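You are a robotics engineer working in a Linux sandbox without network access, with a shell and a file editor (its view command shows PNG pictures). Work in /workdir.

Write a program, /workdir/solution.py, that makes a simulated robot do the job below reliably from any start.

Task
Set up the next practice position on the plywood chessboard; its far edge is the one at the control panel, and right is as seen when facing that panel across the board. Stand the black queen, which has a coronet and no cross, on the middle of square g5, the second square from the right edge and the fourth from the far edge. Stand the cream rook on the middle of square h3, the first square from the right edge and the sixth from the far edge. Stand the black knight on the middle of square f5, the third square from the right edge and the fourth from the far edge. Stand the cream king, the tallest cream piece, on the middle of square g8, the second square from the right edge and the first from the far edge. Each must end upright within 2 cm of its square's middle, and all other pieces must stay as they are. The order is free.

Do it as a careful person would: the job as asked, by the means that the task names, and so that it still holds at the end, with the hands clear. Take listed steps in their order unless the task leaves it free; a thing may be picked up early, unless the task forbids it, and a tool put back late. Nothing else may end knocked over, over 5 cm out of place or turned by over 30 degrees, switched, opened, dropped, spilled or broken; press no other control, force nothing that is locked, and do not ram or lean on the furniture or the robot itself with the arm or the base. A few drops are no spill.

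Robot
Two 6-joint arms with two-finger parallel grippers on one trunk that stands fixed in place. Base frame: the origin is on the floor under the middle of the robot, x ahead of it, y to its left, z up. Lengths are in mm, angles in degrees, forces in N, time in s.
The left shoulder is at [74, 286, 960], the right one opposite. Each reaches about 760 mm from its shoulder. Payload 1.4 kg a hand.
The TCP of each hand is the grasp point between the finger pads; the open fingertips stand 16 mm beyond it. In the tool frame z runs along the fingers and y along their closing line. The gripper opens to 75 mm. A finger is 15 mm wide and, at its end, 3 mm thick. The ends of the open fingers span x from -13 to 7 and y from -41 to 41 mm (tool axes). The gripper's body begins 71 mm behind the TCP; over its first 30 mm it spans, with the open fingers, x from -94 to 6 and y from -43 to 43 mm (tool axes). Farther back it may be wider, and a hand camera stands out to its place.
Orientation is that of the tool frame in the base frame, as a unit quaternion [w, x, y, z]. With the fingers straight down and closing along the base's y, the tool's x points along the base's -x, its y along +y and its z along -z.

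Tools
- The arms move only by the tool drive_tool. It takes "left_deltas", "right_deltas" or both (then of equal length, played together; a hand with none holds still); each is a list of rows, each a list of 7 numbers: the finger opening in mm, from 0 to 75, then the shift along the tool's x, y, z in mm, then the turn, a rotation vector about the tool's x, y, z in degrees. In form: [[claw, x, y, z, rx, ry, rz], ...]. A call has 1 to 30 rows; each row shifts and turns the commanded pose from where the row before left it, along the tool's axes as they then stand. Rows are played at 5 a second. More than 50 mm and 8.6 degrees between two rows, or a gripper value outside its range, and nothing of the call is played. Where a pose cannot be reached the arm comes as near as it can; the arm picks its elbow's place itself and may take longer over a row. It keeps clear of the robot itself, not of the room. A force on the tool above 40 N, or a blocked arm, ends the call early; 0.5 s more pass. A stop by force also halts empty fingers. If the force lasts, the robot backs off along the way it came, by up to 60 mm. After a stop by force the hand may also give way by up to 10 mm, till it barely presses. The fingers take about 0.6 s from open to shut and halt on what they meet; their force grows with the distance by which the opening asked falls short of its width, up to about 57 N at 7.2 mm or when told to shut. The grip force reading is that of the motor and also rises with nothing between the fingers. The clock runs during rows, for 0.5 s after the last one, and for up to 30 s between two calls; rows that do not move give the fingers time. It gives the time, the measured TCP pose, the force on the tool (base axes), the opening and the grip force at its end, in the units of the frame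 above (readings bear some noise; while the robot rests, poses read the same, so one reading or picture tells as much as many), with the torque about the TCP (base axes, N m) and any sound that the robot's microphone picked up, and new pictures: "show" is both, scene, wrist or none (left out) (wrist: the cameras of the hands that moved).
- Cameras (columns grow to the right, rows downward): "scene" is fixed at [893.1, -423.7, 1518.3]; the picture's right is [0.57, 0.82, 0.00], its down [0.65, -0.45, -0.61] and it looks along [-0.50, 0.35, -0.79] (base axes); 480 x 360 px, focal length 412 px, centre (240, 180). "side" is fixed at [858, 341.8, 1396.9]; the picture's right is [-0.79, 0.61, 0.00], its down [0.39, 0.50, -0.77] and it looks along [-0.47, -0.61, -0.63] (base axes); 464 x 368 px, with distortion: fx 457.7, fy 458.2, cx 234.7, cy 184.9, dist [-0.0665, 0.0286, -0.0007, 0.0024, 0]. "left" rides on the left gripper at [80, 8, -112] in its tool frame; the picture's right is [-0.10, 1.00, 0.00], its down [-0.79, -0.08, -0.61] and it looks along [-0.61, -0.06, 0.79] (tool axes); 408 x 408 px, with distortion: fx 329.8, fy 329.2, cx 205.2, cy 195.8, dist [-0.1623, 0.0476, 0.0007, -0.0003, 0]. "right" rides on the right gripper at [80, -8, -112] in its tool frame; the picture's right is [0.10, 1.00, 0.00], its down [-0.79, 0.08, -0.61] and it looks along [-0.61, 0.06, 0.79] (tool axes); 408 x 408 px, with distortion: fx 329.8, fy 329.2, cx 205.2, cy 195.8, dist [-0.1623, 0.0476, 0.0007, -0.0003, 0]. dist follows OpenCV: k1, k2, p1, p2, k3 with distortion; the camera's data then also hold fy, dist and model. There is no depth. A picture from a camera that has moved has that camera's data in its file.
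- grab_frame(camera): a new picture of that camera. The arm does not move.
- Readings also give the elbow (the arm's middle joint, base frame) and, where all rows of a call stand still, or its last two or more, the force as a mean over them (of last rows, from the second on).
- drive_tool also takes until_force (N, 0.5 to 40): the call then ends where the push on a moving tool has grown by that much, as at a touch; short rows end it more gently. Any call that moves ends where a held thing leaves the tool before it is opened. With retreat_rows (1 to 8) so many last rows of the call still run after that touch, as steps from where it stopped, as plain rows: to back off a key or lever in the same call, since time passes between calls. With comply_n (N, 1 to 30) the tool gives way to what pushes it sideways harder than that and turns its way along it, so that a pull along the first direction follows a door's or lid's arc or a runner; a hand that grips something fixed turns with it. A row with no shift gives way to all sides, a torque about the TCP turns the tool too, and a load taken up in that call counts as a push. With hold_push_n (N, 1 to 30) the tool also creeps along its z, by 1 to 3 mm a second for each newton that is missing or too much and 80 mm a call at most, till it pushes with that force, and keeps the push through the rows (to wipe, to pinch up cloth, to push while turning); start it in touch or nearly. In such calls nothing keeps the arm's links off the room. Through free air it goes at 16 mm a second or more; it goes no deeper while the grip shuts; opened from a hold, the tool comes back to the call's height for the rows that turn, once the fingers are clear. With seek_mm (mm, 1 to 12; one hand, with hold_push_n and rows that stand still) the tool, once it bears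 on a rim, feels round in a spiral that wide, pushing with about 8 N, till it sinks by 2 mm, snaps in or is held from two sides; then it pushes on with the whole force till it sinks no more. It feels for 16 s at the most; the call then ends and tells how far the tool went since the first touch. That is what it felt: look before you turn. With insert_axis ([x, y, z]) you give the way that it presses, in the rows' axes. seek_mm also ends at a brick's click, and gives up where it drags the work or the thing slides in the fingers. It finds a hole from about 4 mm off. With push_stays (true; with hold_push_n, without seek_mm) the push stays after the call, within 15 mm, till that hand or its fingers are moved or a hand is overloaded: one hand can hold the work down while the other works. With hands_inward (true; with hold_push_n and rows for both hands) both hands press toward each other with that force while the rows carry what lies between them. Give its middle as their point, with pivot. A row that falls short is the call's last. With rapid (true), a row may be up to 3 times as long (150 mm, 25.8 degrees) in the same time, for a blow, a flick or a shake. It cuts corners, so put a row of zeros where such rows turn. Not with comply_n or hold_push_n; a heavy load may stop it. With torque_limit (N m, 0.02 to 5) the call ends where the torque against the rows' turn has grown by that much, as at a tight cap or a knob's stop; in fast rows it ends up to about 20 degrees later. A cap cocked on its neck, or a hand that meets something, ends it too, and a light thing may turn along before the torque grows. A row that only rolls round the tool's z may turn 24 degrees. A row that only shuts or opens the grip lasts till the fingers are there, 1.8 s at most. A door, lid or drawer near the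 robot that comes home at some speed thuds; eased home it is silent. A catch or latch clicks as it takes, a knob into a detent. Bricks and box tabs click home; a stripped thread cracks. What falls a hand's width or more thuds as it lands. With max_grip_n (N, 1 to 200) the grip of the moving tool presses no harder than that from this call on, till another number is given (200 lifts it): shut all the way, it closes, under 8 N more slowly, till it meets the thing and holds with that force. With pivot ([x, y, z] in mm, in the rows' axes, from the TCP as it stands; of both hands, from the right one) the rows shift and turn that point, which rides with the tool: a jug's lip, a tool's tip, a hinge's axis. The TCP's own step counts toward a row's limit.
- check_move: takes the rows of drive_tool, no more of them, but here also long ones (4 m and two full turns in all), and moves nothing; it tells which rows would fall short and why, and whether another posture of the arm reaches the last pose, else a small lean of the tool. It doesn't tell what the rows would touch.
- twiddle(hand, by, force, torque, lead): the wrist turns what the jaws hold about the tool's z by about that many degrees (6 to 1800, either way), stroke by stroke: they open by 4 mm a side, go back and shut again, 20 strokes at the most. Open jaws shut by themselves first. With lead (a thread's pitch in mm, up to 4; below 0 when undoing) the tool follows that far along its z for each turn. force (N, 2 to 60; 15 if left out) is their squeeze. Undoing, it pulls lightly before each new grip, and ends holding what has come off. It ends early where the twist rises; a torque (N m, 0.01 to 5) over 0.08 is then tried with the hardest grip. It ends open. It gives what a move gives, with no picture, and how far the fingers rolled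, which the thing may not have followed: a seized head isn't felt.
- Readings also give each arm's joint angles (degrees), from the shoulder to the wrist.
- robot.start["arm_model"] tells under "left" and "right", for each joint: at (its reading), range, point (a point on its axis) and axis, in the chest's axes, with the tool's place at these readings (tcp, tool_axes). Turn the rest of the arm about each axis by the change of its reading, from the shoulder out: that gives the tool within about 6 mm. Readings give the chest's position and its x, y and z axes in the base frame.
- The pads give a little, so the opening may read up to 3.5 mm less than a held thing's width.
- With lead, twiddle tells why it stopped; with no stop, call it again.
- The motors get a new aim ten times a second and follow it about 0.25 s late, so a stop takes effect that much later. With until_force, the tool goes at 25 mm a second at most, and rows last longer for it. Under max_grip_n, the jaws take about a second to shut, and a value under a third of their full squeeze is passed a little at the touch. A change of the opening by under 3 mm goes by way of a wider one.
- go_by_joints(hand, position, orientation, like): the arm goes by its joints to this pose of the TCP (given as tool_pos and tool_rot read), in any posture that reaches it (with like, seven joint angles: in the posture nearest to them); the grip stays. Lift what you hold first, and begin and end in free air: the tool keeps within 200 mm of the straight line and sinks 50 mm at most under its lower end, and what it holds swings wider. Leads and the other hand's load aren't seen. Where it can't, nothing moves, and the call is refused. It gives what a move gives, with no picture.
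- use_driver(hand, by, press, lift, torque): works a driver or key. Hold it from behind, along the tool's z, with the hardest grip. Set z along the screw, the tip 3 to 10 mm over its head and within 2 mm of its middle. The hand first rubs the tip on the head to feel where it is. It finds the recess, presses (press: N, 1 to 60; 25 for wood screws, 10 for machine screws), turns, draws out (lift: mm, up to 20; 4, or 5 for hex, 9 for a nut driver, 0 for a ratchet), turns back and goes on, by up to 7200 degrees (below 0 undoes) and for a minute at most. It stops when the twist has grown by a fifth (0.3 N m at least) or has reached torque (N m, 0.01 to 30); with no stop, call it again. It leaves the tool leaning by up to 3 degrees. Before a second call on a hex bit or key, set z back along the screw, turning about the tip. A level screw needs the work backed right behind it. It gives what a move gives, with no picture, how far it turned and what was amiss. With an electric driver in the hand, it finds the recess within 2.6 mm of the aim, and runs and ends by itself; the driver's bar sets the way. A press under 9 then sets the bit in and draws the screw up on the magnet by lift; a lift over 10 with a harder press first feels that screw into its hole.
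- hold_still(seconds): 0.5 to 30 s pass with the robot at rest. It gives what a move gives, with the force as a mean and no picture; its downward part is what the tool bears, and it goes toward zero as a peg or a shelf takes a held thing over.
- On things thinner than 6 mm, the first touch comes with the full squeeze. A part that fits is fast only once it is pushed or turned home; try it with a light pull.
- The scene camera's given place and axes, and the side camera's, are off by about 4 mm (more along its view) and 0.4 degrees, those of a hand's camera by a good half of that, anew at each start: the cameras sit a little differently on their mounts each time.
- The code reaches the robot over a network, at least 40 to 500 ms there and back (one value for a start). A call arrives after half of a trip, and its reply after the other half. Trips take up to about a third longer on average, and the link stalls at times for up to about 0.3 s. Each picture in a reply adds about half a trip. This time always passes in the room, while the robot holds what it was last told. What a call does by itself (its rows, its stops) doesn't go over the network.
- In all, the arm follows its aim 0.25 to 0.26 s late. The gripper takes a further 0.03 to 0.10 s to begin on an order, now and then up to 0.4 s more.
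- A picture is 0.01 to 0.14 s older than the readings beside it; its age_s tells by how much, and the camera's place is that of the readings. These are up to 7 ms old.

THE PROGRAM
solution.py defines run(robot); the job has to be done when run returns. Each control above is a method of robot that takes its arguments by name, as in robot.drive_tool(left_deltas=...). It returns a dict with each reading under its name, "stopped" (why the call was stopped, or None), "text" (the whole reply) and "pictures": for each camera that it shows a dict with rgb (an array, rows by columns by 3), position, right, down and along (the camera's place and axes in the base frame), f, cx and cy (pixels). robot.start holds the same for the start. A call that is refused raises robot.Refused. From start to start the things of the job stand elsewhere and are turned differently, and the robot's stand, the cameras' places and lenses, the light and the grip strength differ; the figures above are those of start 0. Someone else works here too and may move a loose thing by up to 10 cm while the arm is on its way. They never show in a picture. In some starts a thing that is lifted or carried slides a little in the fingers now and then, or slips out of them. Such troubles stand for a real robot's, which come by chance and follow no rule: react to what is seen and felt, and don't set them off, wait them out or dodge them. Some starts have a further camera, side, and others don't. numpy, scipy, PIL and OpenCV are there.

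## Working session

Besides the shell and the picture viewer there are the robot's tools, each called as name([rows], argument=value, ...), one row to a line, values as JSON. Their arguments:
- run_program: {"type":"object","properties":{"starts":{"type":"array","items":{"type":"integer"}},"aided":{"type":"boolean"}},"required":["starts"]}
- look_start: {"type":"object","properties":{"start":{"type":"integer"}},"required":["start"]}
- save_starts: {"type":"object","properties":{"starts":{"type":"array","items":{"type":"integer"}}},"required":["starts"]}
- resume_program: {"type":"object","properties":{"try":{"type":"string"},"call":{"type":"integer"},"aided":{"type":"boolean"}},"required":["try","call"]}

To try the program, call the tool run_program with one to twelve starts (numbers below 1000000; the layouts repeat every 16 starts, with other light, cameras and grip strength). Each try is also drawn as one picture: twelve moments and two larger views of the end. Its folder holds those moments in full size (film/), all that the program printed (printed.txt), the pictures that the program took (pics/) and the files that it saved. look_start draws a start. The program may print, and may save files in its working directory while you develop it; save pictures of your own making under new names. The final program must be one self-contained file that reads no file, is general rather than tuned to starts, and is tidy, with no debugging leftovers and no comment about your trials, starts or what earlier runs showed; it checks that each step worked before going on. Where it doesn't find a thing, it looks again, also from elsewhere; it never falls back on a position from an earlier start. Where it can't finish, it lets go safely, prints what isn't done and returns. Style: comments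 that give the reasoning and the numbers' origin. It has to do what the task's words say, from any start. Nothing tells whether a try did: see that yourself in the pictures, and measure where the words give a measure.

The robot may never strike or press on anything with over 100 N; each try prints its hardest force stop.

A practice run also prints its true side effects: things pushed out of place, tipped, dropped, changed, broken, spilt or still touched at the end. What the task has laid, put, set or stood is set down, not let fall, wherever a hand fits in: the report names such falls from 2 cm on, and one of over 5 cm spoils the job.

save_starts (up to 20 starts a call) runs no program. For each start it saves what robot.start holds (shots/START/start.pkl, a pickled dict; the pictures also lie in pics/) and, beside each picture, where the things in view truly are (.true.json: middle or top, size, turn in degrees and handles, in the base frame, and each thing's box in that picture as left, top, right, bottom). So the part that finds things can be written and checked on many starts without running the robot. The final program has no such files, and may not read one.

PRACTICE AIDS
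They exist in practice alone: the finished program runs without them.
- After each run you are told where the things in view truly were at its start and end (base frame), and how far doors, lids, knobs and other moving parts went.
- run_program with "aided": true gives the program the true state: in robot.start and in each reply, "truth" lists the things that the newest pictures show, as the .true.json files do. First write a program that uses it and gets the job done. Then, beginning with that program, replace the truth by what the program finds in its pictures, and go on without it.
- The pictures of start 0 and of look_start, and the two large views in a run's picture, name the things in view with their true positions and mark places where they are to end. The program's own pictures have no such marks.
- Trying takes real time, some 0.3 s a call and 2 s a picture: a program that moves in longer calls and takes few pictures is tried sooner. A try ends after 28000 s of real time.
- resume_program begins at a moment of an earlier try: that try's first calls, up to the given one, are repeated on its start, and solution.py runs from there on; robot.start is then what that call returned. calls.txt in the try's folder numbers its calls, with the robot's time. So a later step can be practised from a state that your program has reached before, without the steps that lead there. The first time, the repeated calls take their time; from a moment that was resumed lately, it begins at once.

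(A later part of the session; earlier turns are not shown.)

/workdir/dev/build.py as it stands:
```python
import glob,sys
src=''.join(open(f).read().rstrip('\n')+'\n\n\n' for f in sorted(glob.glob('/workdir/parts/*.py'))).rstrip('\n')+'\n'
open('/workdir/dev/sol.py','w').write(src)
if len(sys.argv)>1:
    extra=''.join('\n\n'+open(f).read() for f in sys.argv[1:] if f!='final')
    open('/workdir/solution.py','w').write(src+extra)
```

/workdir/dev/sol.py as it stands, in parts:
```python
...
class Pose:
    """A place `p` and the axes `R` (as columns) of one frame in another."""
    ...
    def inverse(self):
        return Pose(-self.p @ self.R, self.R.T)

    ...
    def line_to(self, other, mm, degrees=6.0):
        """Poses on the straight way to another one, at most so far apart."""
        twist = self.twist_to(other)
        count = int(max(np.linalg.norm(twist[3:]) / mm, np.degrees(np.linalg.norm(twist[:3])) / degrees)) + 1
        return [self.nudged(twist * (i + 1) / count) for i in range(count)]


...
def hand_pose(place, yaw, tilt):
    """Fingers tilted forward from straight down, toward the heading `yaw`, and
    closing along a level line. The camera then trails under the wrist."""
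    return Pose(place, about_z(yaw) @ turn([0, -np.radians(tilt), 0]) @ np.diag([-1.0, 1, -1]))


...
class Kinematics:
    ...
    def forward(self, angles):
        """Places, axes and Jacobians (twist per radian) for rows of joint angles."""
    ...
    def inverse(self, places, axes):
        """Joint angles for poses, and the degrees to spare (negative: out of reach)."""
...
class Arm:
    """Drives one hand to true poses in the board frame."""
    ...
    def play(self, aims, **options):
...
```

```bash
cd /workdir; cat $(ls -d runs/*_start3 | tail -1)/trace.txt | cut -c1-300
```

```text
['stopped', 'text', 'every row is in reach', 'truth', 'pictures'] every row is in reach
['stopped', 'text', 'taken', 'truth', 'pictures'] taken
   read-aim z: 4.4:3.2 0.0:3.6 0.0:3.6 6.5:3.4 8.2:3.5 | z 138.5 [-6.8, -3.5, -2.6] [22.5, 51.5, 0.0, 52.4, 29.0, 77.4, -11.5]
step -6 rows 1
   read-aim z: 9.2:4.2 0.0:4.6 0.0:4.6 0.0:4.5 11.8:4.1 13.5:3.9 | z 132.9 [1.5, 0.8, 1.9] [22.5, 51.7, 0.0, 53.3, 28.0, 77.4, -11.6]
step -6 rows 1
   read-aim z: 14.5:2.8 0.0:3.1 0.0:3.1 0.0:3.1 17.1:2.6 18.8:2.5 | z 125.5 [2.6, -0.1, 0.9] [22.5, 51.8, 0.0, 54.5, 27.1, 77.4, -11.6]
step -6 rows 1
   read-aim z: 19.9:3.4 0.0:2.8 0.0:2.7 0.0:2.7 22.6:2.2 24.4:2.1 | z 119.1 [2.5, 1.2, 0.8] [22.5, 52.0, 0.0, 55.8, 25.7, 77.4, -11.6]
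step 10 rows 1
   read-aim z: 25.4:0.4 0.0:1.2 0.0:1.2 0.0:1.3 27.8:0.9 29.6:0.9 | z 127.9 [-6.2, -1.7, -1.3] [22.6, 51.9, 0.0, 54.0, 27.6, 77.4, -11.6]
step 10 rows 1
   read-aim z: 30.7:-0.9 0.0:0.4 0.0:0.4 0.0:0.4 33.3:0.1 35.1:0.2 | z 137.2 [-6.3, -0.7, -0.8] [22.5, 51.7, 0.0, 52.2, 29.4, 77.4, -11.6]
step -8 rows 1
   read-aim z: 36.1:3.0 0.0:3.3 0.0:3.3 0.0:3.2 38.6:2.9 40.4:2.8 | z 131.8 [1.8, 1.0, 1.8] [22.6, 51.9, 0.0, 53.1, 28.4, 77.4, -11.6]
step -8 rows 1
   read-aim z: 41.4:3.6 0.0:4.0 0.0:3.9 0.0:3.8 43.9:3.5 45.6:3.4 | z 124.4 [0.8, 0.1, 2.1] [22.6, 52.0, 0.0, 54.5, 26.9, 77.4, -11.6]
step 12 rows 1
   read-aim z: 46.6:-3.3 0.0:-3.0 0.0:-2.9 0.0:-2.9 49.2:-3.2 51.0:-3.0 | z 130.0 [-4.7, -1.5, -0.7] [22.6, 51.8, 0.0, 53.5, 28.4, 77.4, -11.6]
step 12 rows 1
   read-aim z: 52.0:6.6 0.0:7.0 0.0:7.0 0.0:7.0 54.6:6.7 56.3:6.7 | z 151.7 [-5.3, -1.6, -0.7] [22.6, 51.6, 0.0, 49.5, 31.5, 77.4, -11.6]
step -12 rows 1
   read-aim z: 57.3:7.7 0.0:8.2 0.0:8.1 0.0:8.0 59.8:7.5 61.6:7.3 | z 140.3 [0.6, 0.8, 1.5] [22.5, 51.9, 0.0, 51.3, 29.9, 77.3, -11.7]
step -6 rows 6
   read-aim z: 63.6:7.3 64.9:7.2 66.7:7.1 | z 134.1 [-1.6, -0.3, 1.0] [22.6, 52.1, 0.0, 52.3, 28.6, 77.4, -11.7]
step -6 rows 6
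   read-aim z: 68.7:2.8 69.9:2.5 71.7:2.4 | z 123.4 [2.9, 1.3, 1.6] [22.6, 52.3, 0.0, 54.2, 27.0, 77.4, -11.7]
step -6 rows 6
   read-aim z: 73.7:5.9 75.0:5.8 76.7:5.7 | z 120.7 [1.2, 0.1, 0.8] [22.6, 52.4, 0.0, 54.7, 26.1, 77.3, -11.7]
step 10 rows 6
   read-aim z: 78.7:-1.7 80.0:-1.7 81.8:-1.6 | z 123.4 [-2.3, -0.4, -1.2] [22.5, 52.3, 0.0, 54.2, 26.9, 77.3, -11.7]
step 10 rows 6
   read-aim z: 83.8:-1.9 85.0:-1.0 86.8:-0.9 | z 134.1 [-5.0, -1.6, -1.5] [22.6, 52.1, 0.0, 52.2, 29.3, 77.3, -11.7]
step -8 rows 6
   read-aim z: 88.8:5.7 90.1:5.4 91.9:5.3 | z 132.3 [1.6, -0.3, 1.9] [22.6, 52.2, 0.0, 52.5, 28.5, 77.3, -11.7]
step -8 rows 6
   read-aim z: 93.9:1.9 95.2:2.0 96.9:2.0 | z 121.0 [-1.3, -0.5, 0.4] [22.6, 52.4, 0.0, 54.5, 26.7, 77.3, -11.7]
step 12 rows 6
   read-aim z: 98.9:0.1 100.2:0.2 102.0:0.3 | z 131.3 [-5.3, -2.8, -1.0] [22.6, 52.2, 0.0, 52.7, 28.5, 77.3, -11.7]
step 12 rows 6
   read-aim z: 104.0:3.5 105.3:3.6 107.0:3.6 | z 146.6 [-5.2, -1.9, -1.5] [22.6, 51.9, 0.0, 49.9, 31.2, 77.3, -11.7]
step -12 rows 6
   read-aim z: 109.0:2.0 110.3:1.8 112.2:1.7 | z 132.7 [2.3, 1.4, 1.0] [22.6, 52.2, 0.0, 52.2, 29.1, 77.3, -11.7]
-2 127.7 -1.3
-2 127.3 0.3
-2 125.8 0.8
-2 126.6 3.6
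-2 125.4 4.4
-2 123.4 4.4
-2 121.1 4.1
-2 120.4 5.4
-2 116.4 3.4
2 116.4 1.4
2 115.9 -1.1
2 117.5 -1.5
2 117.0 -4.0
2 120.2 -2.8
2 123.2 -1.8
2 123.3 -3.7
2 123.2 -5.8
2 128.2 -2.8
2 132.6 -0.4
2 133.5 -1.5
2 139.4 2.4
2 139.9 0.9
2 144.2 3.2
```

```bash
cd /workdir; cat > dev/exp1.py <<'E'
def note(*a,**k): pass
def run(robot):
    np.set_printoptions(precision=2,suppress=True,linewidth=200)
    g=[t for t in robot.start['truth'] if t['name']=='square g five'][0]; B=Pose(np.array(g['top'])+(135,27,0))
    arm=Arm(robot,'right',B); out=[]; K=arm.kinematics
    P=lambda *a: out.append(' '.join(str(x) for x in a))
    ik=lambda pose: K.inverse(pose.p[None],pose.R[None])[0][0]
    def fk(q): p,R,J=K.forward(q[None]); return Pose(p[0],R[0])
    def tau():
        J=K.forward(arm.angles)[2][0]; return -J.T@np.r_[np.array(arm.reply['right_wrist_torque'])*1000,arm.reply['right_ft_force']]/1000
    T=hand_pose((-125,65,160),30,52)
    arm.play(arm.aim.line_to(T,25))
    P('q',ik(arm.read),arm.angles,'lag',ik(arm.aim)-ik(arm.read),'tau',tau())
    def step(j,d,rows=1):
        q=ik(arm.aim); r0=ik(arm.read); e=np.eye(6)[j]
        arm.play([fk(q+e*d*(i+1)/rows) for i in range(rows)])
        P(j,'%5.2f'%d,rows,'moved',ik(arm.read)-r0,'lag %.2f'%(ik(arm.aim)-ik(arm.read))[j],'tau',tau())
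    for j,s in ((1,.3),(2,.3),(3,.4),(0,.15),(4,.4)):
        for d in [-s]*7+[s]*10+[-s]*3: step(j,d)
    for rows in (1,4,10):
        for d in (-2,2,1,-1): step(1,d,rows)
    for rows in (1,4):
        for d in (-2,2,1,-1): step(2,d,rows)
    open('trace.txt','w').write('\n'.join(out))
E
python3 dev/build.py dev/exp1.py
```

```text
(no output)
```

run_program(starts=[3], aided=true)

```text
start 3: the program ran to its end; ended at 139 s after 121 calls; force stops 0; side effects: none; picture: runs/010_start3/film.png
truly, at the start (base frame, mm): black queen middle [700.0, -158.0, 829.0], turned 74.0 degrees; square g five top [615.0, -127.0, 791.0], turned 180.0 degrees; white rook middle [588.0, -295.0, 818.0], turned 111.0 degrees; square h three top [561.0, -19.0, 791.0], turned 180.0 degrees; black knight middle [638.0, -15.0, 820.0], turned 58.0 degrees; square f five top [669.0, -127.0, 791.0], turned 180.0 degrees; white king middle [721.0, -293.0, 834.0], turned -172.0 degrees; square g eight top [615.0, -289.0, 791.0], turned 180.0 degrees; ring pull middle [425.0, -298.0, 869.0], turned to -0.0 degrees (shut 0.0, open 80.0); open soda can middle [422.0, -290.0, 810.0], turned -156.0 degrees; scrap of masking tape middle [506.0, -445.0, 797.0], turned 180.0 degrees; board power switch middle [612.0, -430.0, 972.0], turned to 11.0 degrees (shut -11.0, open 11.0); white pawn middle [616.0, -238.0, 813.0], turned -50.0 degrees; black pawn middle [563.0, 35.0, 813.0], turned -130.0 degrees; white knight middle [561.0, 91.0, 820.0], turned 142.0 degrees; black pawn middle [618.0, -78.0, 813.0], turned 180.0 degrees
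truly, at the end (base frame, mm): black queen middle [700.0, -158.0, 829.0], turned 74.0 degrees; square g five top [615.0, -127.0, 791.0], turned 180.0 degrees; white rook middle [588.0, -295.0, 818.0], turned 111.0 degrees; square h three top [561.0, -19.0, 791.0], turned 180.0 degrees; black knight middle [638.0, -15.0, 820.0], turned 58.0 degrees; square f five top [669.0, -127.0, 791.0], turned 180.0 degrees; white king middle [721.0, -293.0, 834.0], turned -172.0 degrees; square g eight top [615.0, -289.0, 791.0], turned 180.0 degrees; black pawn middle [618.0, -78.0, 813.0], turned 180.0 degrees; white pawn middle [667.0, -74.0, 813.0], turned 20.0 degrees; black pawn middle [672.0, 32.0, 813.0], turned -90.0 degrees; black pawn middle [563.0, 35.0, 813.0], turned -130.0 degrees; white pawn middle [727.0, -26.0, 813.0], turned -110.0 degrees; black pawn middle [723.0, 32.0, 813.0], turned -160.0 degrees; white knight middle [561.0, 91.0, 820.0], turned 142.0 degrees; black rook middle [714.0, 83.0, 818.0], turned 155.0 degrees
truly, parts that move: ring pull turns from 0 (shut) to 80 (open) degrees: -0 at the start, -0 to -0 on the way, -0 at the end; board power switch turns from -11 (shut) to 11 (open) degrees: 11 at the start, 11 to 11 on the way, 11 at the end
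```

```bash
cd /workdir; cat $(ls -d runs/*_start3 | tail -1)/trace.txt | cut -c1-300
```

```text
q [24.19 45.59 60.3  22.38 85.99 -3.26] [[24.2 45.6 60.1 22.6 86.  -3.3]] lag [-0.01  0.55 -0.58 -0.11 -0.6  -0.34] tau [-0.03 -1.56 -3.65 -2.9   0.05 -0.12]
1 -0.30 1 moved [-0.01  0.15 -0.58  0.28 -0.   -0.04] lag 0.10 tau [ 0.02  0.02 -0.01 -0.04 -0.04 -0.03]
1 -0.30 1 moved [ 0.02 -0.07  0.29 -0.6  -0.04  0.02] lag -0.13 tau [ 0.29 -0.65 -0.89 -0.6  -0.14 -0.05]
1 -0.30 1 moved [-0.02  0.07 -0.19  0.12 -0.02 -0.01] lag -0.50 tau [-0.23 -0.36 -0.35 -0.17  0.03 -0.03]
1 -0.30 1 moved [ 0.04 -0.14 -0.34  0.31 -0.21 -0.  ] lag -0.66 tau [ 0.32  1.28  2.27  1.67 -0.13  0.03]
1 -0.30 1 moved [-0.06 -0.06  0.09 -0.03  0.1   0.02] lag -0.90 tau [-0.04 -0.03  0.64  0.64 -0.04 -0.01]
1 -0.30 1 moved [-0.02  0.07 -0.32  0.22 -0.11  0.04] lag -1.28 tau [ 0.05 -1.65 -1.55 -0.81 -0.04 -0.04]
1 -0.30 1 moved [ 0.08 -0.61  0.46 -0.52  0.02  0.  ] lag -0.97 tau [ 0.78  0.17  1.71  1.57 -0.26  0.02]
1  0.30 1 moved [-0.14  0.04  0.08  0.29 -0.14 -0.02] lag -0.70 tau [ 0.08 -0.21  0.69  0.72 -0.07 -0.01]
1  0.30 1 moved [ 0.08  0.02  0.03 -0.03  0.01 -0.05] lag -0.42 tau [ 0.04 -0.68 -1.12 -0.8  -0.03 -0.02]
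1  0.30 1 moved [-0.01  0.08 -0.13  0.15 -0.18 -0.05] lag -0.20 tau [ 0.04 -0.85 -2.25 -1.83 -0.01 -0.06]
1  0.30 1 moved [-0.03  0.04 -0.37  0.32  0.03  0.08] lag 0.06 tau [ 0.71 -0.08 -0.6  -0.56 -0.2   0.  ]
1  0.30 1 moved [ 0.04 -0.02  0.14 -0.23  0.05  0.02] lag 0.38 tau [ 0.18 -0.24 -0.98 -0.86 -0.02 -0.03]
1  0.30 1 moved [-0.02  0.11 -0.17  0.06 -0.01 -0.01] lag 0.57 tau [ 0.4   0.7   0.24 -0.06 -0.1  -0.  ]
1  0.30 1 moved [ 0.06 -0.02  0.53 -0.39 -0.02 -0.06] lag 0.89 tau [-0.12  0.05 -0.61 -0.62  0.06 -0.02]
1  0.30 1 moved [-0.07  0.8  -0.37  0.28 -0.19 -0.07] lag 0.38 tau [-0.38 -0.92 -2.06 -1.62  0.12 -0.07]
1  0.30 1 moved [ 0.11  0.22 -0.25  0.19  0.18  0.04] lag 0.46 tau [ 0.34 -0.98 -3.01 -2.51  0.03  0.06]
1  0.30 1 moved [-0.03  0.28 -0.17 -0.11 -0.02 -0.02] lag 0.49 tau [ 0.5   0.79  0.28 -0.06 -0.08 -0.01]
1 -0.30 1 moved [-0.03 -0.1   0.21 -0.1  -0.02 -0.02] lag 0.29 tau [-0.14 -0.58 -1.6  -1.32  0.08 -0.02]
1 -0.30 1 moved [-0.01  0.11 -0.05 -0.17  0.01 -0.01] lag -0.13 tau [ 0.84  1.24  1.4   0.84 -0.24  0.06]
1 -0.30 1 moved [-0.07 -0.01  0.13  0.04  0.09  0.04] lag -0.41 tau [ 0.16 -0.43 -1.28 -1.05 -0.   -0.03]
2 -0.30 1 moved [ 0.04  0.07  0.23 -0.46 -0.11 -0.06] lag -0.13 tau [-0.25 -0.36 -0.05  0.09  0.06 -0.01]
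2 -0.30 1 moved [-0.01 -0.13 -0.18  0.41 -0.03 -0.  ] lag -0.25 tau [-0.17 -1.27 -2.47 -1.86  0.07 -0.  ]
2 -0.30 1 moved [-0.02 -0.02 -0.57 -0.3   0.03  0.04] lag 0.02 tau [-0.15  1.37  2.38  1.75 -0.05  0.08]
2 -0.30 1 moved [-0.05  0.02 -0.6   0.59 -0.04 -0.03] lag 0.32 tau [ 0.04 -0.96 -2.05 -1.6  -0.02  0.03]
2 -0.30 1 moved [ 0.02 -0.22  0.1  -0.4  -0.03  0.  ] lag -0.08 tau [-0.14 -0.31 -1.05 -0.89  0.06 -0.  ]
2 -0.30 1 moved [ 0.06  0.11 -0.8   0.59  0.22  0.08] lag 0.42 tau [ 0.2  -0.5  -0.94 -0.74 -0.03  0.01]
2 -0.30 1 moved [ 0.02 -0.03 -0.29  0.05 -0.06  0.03] lag 0.42 tau [-0.61 -0.79 -1.13 -0.81  0.17 -0.04]
2  0.30 1 moved [ 0.08  0.01  0.1  -0.51  0.1  -0.01] lag 0.62 tau [-0.17  0.89  1.48  1.08  0.01  0.04]
2  0.30 1 moved [-0.08  0.06  0.14  0.2  -0.1   0.01] lag 0.77 tau [ 0.32  1.02  1.34  0.91 -0.11  0.  ]
2  0.30 1 moved [-0.01 -0.04  0.32 -0.18 -0.03 -0.  ] lag 0.75 tau [ 0.29  0.69  1.03  0.74 -0.1   0.01]
2  0.30 1 moved [ 0.04  0.05  0.4   0.09  0.03 -0.06] lag 0.65 tau [ 0.25 -0.35 -0.13  0.04 -0.06  0.03]
2  0.30 1 moved [ 0.   -0.07  0.39  0.03 -0.05  0.04] lag 0.57 tau [ 0.66  0.51  1.1   0.85 -0.17  0.03]
2  0.30 1 moved [-0.15  0.16  0.98 -0.09 -0.16 -0.11] lag -0.11 tau [-0.18 -1.03 -2.1  -1.59  0.06 -0.07]
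2  0.30 1 moved [ 0.16 -0.04  0.23 -0.3   0.14  0.09] lag -0.04 tau [ 0.19  0.32  1.08  0.9  -0.05  0.02]
2  0.30 1 moved [-0.09 -0.01  0.    0.38 -0.02 -0.07] lag 0.26 tau [ 0.65  0.63  1.95  1.61 -0.23  0.05]
2  0.30 1 moved [ 0.05  0.03  0.43 -0.11 -0.01  0.07] lag 0.13 tau [ 0.23  0.81  1.81  1.42 -0.07  0.04]
2  0.30 1 moved [ 0.13 -0.04  0.49  0.23  0.1   0.02] lag -0.06 tau [ 0.19  0.52  1.58  1.3  -0.07  0.04]
2 -0.30 1 moved [-0.13  0.04 -0.15 -0.38 -0.05 -0.15] lag -0.21 tau [-0.1  -0.11  0.82  0.83  0.03 -0.03]
2 -0.30 1 moved [-0.03 -0.03 -0.48  0.22 -0.05  0.1 ] lag -0.03 tau [ 0.42  0.56  1.63  1.32 -0.18  0.06]
2 -0.30 1 moved [ 0.1  -0.1  -0.31  0.15  0.1   0.03] lag -0.02 tau [-0.46  0.05  0.7   0.66  0.09 -0.02]
3 -0.40 1 moved [-0.11  0.04 -0.33 -0.32  0.03 -0.04] lag -0.48 tau [-0.47  0.43  0.58  0.37  0.11 -0.01]
3 -0.40 1 moved [ 0.09 -0.01  0.49 -0.89 -0.04 -0.05] lag 0.01 tau [ 0.15 -1.26 -2.28 -1.67 -0.01 -0.06]
3 -0.40 1 moved [-0.    0.   -1.11  0.47  0.02  0.08] lag -0.87 tau [ 0.49  0.49  1.57  1.29 -0.16  0.04]
3 -0.40 1 moved [-0.09 -0.05  0.52 -0.82 -0.02 -0.09] lag -0.45 tau [-0.06  0.31 -0.13 -0.24  0.    0.  ]
3 -0.40 1 moved [ 0.11  0.06 -0.18  0.07  0.07  0.04] lag -0.92 tau [ 0.37 -0.74 -1.36 -1.02 -0.07 -0.01]
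3 -0.40 1 moved [ 0.02 -0.07  0.17 -1.16 -0.04  0.08] lag -0.16 tau [-0.03  0.82  1.38  0.99  0.02  0.02]
3 -0.40 1 moved [-0.02  0.06 -0.07 -0.24  0.   -0.05] lag -0.32 tau [-0.14  0.25  0.65  0.5   0.06 -0.  ]
3  0.40 1 moved [0.04 0.01 0.02 0.39 0.1  0.03] lag -0.32 tau [-0.61 -0.06  0.01  0.06  0.19 -0.02]
3  0.40 1 moved [-0.17 -0.    0.79 -0.26 -0.09 -0.09] lag 0.35 tau [-0.3  -1.16 -1.88 -1.3   0.06 -0.01]
3  0.40 1 moved [ 0.11  0.11 -0.27  0.43  0.02  0.  ] lag 0.32 tau [-0.11 -0.04  0.3   0.3   0.02  0.  ]
3  0.40 1 moved [-0.01 -0.09  0.13  0.75 -0.03 -0.06] lag -0.04 tau [ 0.2  -1.21 -1.61 -1.06 -0.03 -0.04]
3  0.40 1 moved [-0.01  0.05 -0.12  0.31  0.01  0.13] lag 0.05 tau [-0.38  0.29  0.42  0.28  0.1  -0.04]
3  0.40 1 moved [-0.01 -0.14  0.34 -0.2  -0.01 -0.01] lag 0.65 tau [ 0.04  0.43  1.52  1.29 -0.06  0.  ]
3  0.40 1 moved [-0.01 -0.04  0.07  0.76 -0.03 -0.06] lag 0.29 tau [ 0.3  -0.1   1.19  1.19 -0.1   0.04]
3  0.40 1 moved [ 0.11  0.16 -0.23  0.44 -0.01  0.  ] lag 0.25 tau [-0.79  0.37  1.01  0.84  0.22  0.  ]
3  0.40 1 moved [-0.13 -0.05  0.31 -0.01 -0.13 -0.05] lag 0.66 tau [-0.21  0.43  0.92  0.73  0.04  0.03]
3  0.40 1 moved [ 0.01 -0.09 -0.01  1.03  0.13  0.03] lag 0.03 tau [ 0.25 -1.42 -2.76 -2.09 -0.01 -0.02]
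3 -0.40 1 moved [-0.   -0.   -0.01 -0.51 -0.05 -0.02] lag 0.13 tau [ 0.58 -0.87 -1.68 -1.28 -0.14  0.02]
3 -0.40 1 moved [ 0.02  0.19 -0.61 -0.1   0.11  0.05] lag -0.16 tau [-0.26  0.55  0.21 -0.06  0.05 -0.  ]
3 -0.40 1 moved [ 0.02 -0.18 -0.12 -0.03 -0.22 -0.04] lag -0.53 tau [ 0.14  0.83  1.46  1.06 -0.05 -0.01]
0 -0.15 1 moved [-0.17 -0.05  0.1  -0.11  0.1   0.06] lag -0.00 tau [-0.44 -1.34 -1.62 -1.03  0.09 -0.07]
0 -0.15 1 moved [-0.01  0.1  -0.17 -0.08 -0.   -0.03] lag -0.14 tau [-0.6   0.28  0.57  0.42  0.16 -0.07]
0 -0.15 1 moved [-0.12 -0.04  0.09 -0.07 -0.05  0.03] lag -0.17 tau [-0.45  0.18  0.61  0.51  0.07 -0.08]
0 -0.15 1 moved [-0.15  0.05 -0.07  0.02 -0.12 -0.09] lag -0.17 tau [-0.27 -0.24 -0.19 -0.08  0.04 -0.02]
0 -0.15 1 moved [-0.08 -0.1   0.06  0.1   0.25  0.07] lag -0.24 tau [-1.12  0.65  1.2   0.88  0.23 -0.12]
0 -0.15 1 moved [-0.05  0.04 -0.06  0.03 -0.04 -0.03] lag -0.33 tau [-0.12  0.72  1.28  0.94  0.02 -0.04]
0 -0.15 1 moved [-0.35  0.01 -0.01  0.04 -0.17  0.  ] lag -0.13 tau [-0.5   0.49  0.63  0.39  0.09 -0.05]
0  0.15 1 moved [ 0.06  0.01  0.14 -0.15  0.05  0.04] lag -0.04 tau [ 0.17  0.61  1.14  0.82 -0.09 -0.01]
0  0.15 1 moved [ 0.11 -0.02  0.13 -0.16 -0.08 -0.01] lag 0.01 tau [ 0.21 -0.84 -1.25 -0.86 -0.03  0.06]
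0  0.15 1 moved [ 0.1   0.02 -0.04  0.01  0.08  0.06] lag 0.05 tau [ 0.59 -0.6  -0.34 -0.09 -0.18  0.05]
0  0.15 1 moved [ 0.02 -0.06  0.23 -0.16  0.02  0.01] lag 0.18 tau [-0.16  0.63  1.42  1.11  0.06  0.01]
0  0.15 1 moved [ 0.06  0.08 -0.21  0.24 -0.17 -0.11] lag 0.27 tau [ 0.57  0.58  1.07  0.78 -0.21  0.03]
0  0.15 1 moved [ 0.19 -0.    0.03 -0.04  0.15  0.12] lag 0.23 tau [ 0.47  0.15  0.66  0.55 -0.14  0.03]
0  0.15 1 moved [ 0.09  0.01 -0.02  0.    0.07  0.06] lag 0.29 tau [ 0.51  0.47  0.8   0.57 -0.13  0.08]
0  0.15 1 moved [ 0.28 -0.01  0.02 -0.01  0.01 -0.25] lag 0.16 tau [-0.18 -0.55 -0.26 -0.04  0.06 -0.  ]
0  0.15 1 moved [ 0.17  0.03 -0.07  0.04  0.09  0.01] lag 0.14 tau [ 0.19 -0.2   0.4   0.45 -0.07  0.  ]
0  0.15 1 moved [ 0.04  0.03  0.03 -0.13 -0.24 -0.  ] lag 0.25 tau [ 0.55  0.57  0.84  0.56 -0.15  0.02]
0 -0.15 1 moved [-0.2  -0.08  0.09 -0.12 -0.09 -0.03] lag 0.30 tau [ 0.03  1.15  2.58  2.   -0.07  0.01]
0 -0.15 1 moved [ 0.09  0.1   0.22 -0.06  0.15  0.04] lag 0.06 tau [ 0.4   0.11  0.15  0.09 -0.14  0.04]
0 -0.15 1 moved [-0.1  -0.05  0.21 -0.27 -0.01  0.03] lag 0.01 tau [ 0.02 -0.91 -0.78 -0.39 -0.03 -0.06]
4 -0.40 1 moved [ 0.08 -0.04  0.    0.03  0.06  0.05] lag -0.39 tau [ 0.82 -0.72 -0.5  -0.19 -0.25  0.08]
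4 -0.40 1 moved [ 0.07 -0.07  0.17 -0.14 -0.15 -0.13] lag -0.63 tau [ 0.08 -0.9  -0.94 -0.54 -0.   -0.02]
4 -0.40 1 moved [-0.06  0.08 -0.3   0.26 -0.52  0.07] lag -0.52 tau [-0.2  -1.53 -1.62 -0.93  0.01 -0.05]
4 -0.40 1 moved [ 0.01  0.05 -0.08  0.09 -0.36  0.06] lag -0.56 tau [ 0.02 -0.44 -0.37 -0.16 -0.05  0.05]
4 -0.40 1 moved [-0.06 -0.14  0.32 -0.28 -0.56 -0.06] lag -0.39 tau [-0.05 -0.61 -0.96 -0.67  0.01  0.01]
4 -0.40 1 moved [ 0.06  0.06 -0.14  0.08 -0.34  0.07] lag -0.45 tau [-0.19 -0.48 -1.01 -0.79  0.05  0.  ]
4 -0.40 1 moved [-0.06 -0.02  0.01 -0.01 -0.44 -0.09] lag -0.41 tau [ 0.22  0.25  0.71  0.58 -0.12  0.04]
4  0.40 1 moved [ 0.02  0.05 -0.11  0.08  0.11 -0.04] lag -0.13 tau [ 0.09  0.75  1.55  1.18 -0.07  0.04]
4  0.40 1 moved [ 0.13 -0.01  0.09 -0.05  0.3  -0.02] lag -0.03 tau [ 0.34 -1.54 -1.95 -1.26 -0.03 -0.07]
4  0.40 1 moved [-0.13  0.01  0.23 -0.26  0.33 -0.01] lag 0.04 tau [-0.46 -0.3  -0.34 -0.2   0.17 -0.03]
4  0.40 1 moved [-0.07 -0.05 -0.01  0.05 -0.01  0.06] lag 0.45 tau [-0.4  -0.04  0.68  0.65  0.1  -0.02]
4  0.40 1 moved [-0.04 -0.03  0.09 -0.12  0.39  0.02] lag 0.46 tau [-0.16 -0.06  0.15  0.16  0.04 -0.04]
4  0.40 1 moved [ 0.12 -0.01 -0.58  0.94  0.54  0.03] lag 0.32 tau [ 0.08  0.7   2.06  1.69 -0.02  0.01]
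4  0.40 1 moved [-0.1  -0.04  0.18 -0.11  0.17 -0.06] lag 0.56 tau [-0.03 -0.08 -0.27 -0.23  0.05  0.02]
4  0.40 1 moved [ 0.02  0.05 -0.22  0.02  0.41 -0.04] lag 0.55 tau [-0.02  0.21  0.45  0.34  0.03  0.03]
4  0.40 1 moved [ 0.07 -0.07  0.11 -0.22  0.49  0.09] lag 0.46 tau [ 0.11  0.44  0.73  0.53 -0.01  0.01]
4  0.40 1 moved [ 0.01 -0.04  0.28 -0.03  0.45 -0.06] lag 0.40 tau [-0.46 -0.9  -0.78 -0.36  0.14 -0.02]
4 -0.40 1 moved [-0.07  0.18 -0.4   0.35 -0.16  0.03] lag 0.17 tau [-0.3  -0.36 -0.28 -0.15  0.08 -0.03]
4 -0.40 1 moved [ 0.09 -0.03  0.02 -0.    0.07  0.06] lag -0.30 tau [ 0.43 -0.04  0.1   0.1  -0.11  0.02]
4 -0.40 1 moved [ 0.02 -0.03  0.04 -0.07 -0.15 -0.06] lag -0.56 tau [ 0.06  0.05  0.04  0.02 -0.02  0.03]
1 -2.00 1 moved [-0.08 -0.84 -0.02 -0.11 -0.44 -0.08] lag -1.33 tau [-0.44 -2.38 -2.08 -1.05  0.1  -0.03]
1  2.00 1 moved [ 0.13  0.12  0.01 -0.54 -0.02 -0.03] lag 0.55 tau [ 0.56  0.22 -0.22 -0.31 -0.11  0.04]
1  1.00 1 moved [ 0.02  0.83 -0.19  0.53  0.02  0.13] lag 0.72 tau [ 0.29 -0.9  -3.07 -2.57  0.   -0.07]
1 -1.00 1 moved [-0.06  0.05  0.23 -0.3  -0.    0.06] lag -0.33 tau [ 0.02  0.23  1.61  1.44 -0.03  0.04]
1 -2.00 4 moved [-0.12 -1.1   0.04  0.29  0.03 -0.07] lag -1.23 tau [ 0.07 -1.25 -1.03 -0.47 -0.06  0.01]
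1  2.00 4 moved [ 0.08  0.09 -0.1  -0.12 -0.02  0.1 ] lag 0.67 tau [-0.02  0.28  0.17  0.04 -0.01  0.01]
1  1.00 4 moved [ 0.    0.74 -0.02 -0.08 -0.02 -0.08] lag 0.94 tau [-0.28  0.23  0.01 -0.11  0.09 -0.02]
1 -1.00 4 moved [-0.05 -0.05 -0.2   0.41 -0.04 -0.  ] lag -0.01 tau [-0.09 -0.87 -2.22 -1.79  0.05 -0.04]
1 -2.00 10 moved [ 0.13 -0.88 -0.12 -0.28  0.13 -0.03] lag -1.13 tau [ 0.51  0.98  2.98  2.47 -0.16  0.04]
1  2.00 10 moved [-0.14  0.39  0.02  0.08 -0.12  0.08] lag 0.48 tau [-0.14 -0.74 -1.88 -1.53  0.07 -0.06]
1  1.00 10 moved [ 0.07  0.55  0.29 -0.2   0.04 -0.04] lag 0.93 tau [-0.15  0.39 -0.27 -0.44  0.09 -0.02]
1 -1.00 10 moved [ 0.02 -0.12 -0.33  0.32 -0.07  0.05] lag 0.04 tau [-0.3  -0.93 -2.67 -2.2   0.1  -0.01]
2 -2.00 1 moved [-0.17 -0.04 -2.61  0.44 -0.04 -0.09] lag 0.80 tau [ 0.14  0.3   1.17  1.01 -0.08  0.08]
2  2.00 1 moved [ 0.18  0.23  1.52 -0.18  0.1   0.  ] lag 1.29 tau [-0.19 -0.01 -1.87 -1.8   0.1  -0.02]
2  1.00 1 moved [-0.08  0.09  1.12 -0.06 -0.13 -0.06] lag 1.17 tau [ 0.19  1.13  2.36  1.82 -0.09  0.02]
2 -1.00 1 moved [-0.12 -0.06  0.02  0.1   0.07  0.  ] lag 0.14 tau [ 0.08 -0.57 -1.01 -0.76 -0.03 -0.02]
2 -2.00 4 moved [ 0.11 -0.12 -1.74 -0.28 -0.14 -0.01] lag -0.12 tau [ 0.03 -0.3   0.12  0.22 -0.08 -0.04]
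2  2.00 4 moved [ 0.03  0.13  1.91 -0.58  0.2   0.06] lag -0.03 tau [ 0.52  0.4   1.41  1.19 -0.17  0.02]
2  1.00 4 moved [0.01 0.12 0.27 0.38 0.04 0.06] lag 0.71 tau [ 0.56  0.31  0.5   0.36 -0.12  0.04]
2 -1.00 4 moved [-0.03 -0.08 -0.66  0.07 -0.07 -0.06] lag 0.37 tau [-0.37 -0.58 -1.3  -1.04  0.08 -0.04]
```

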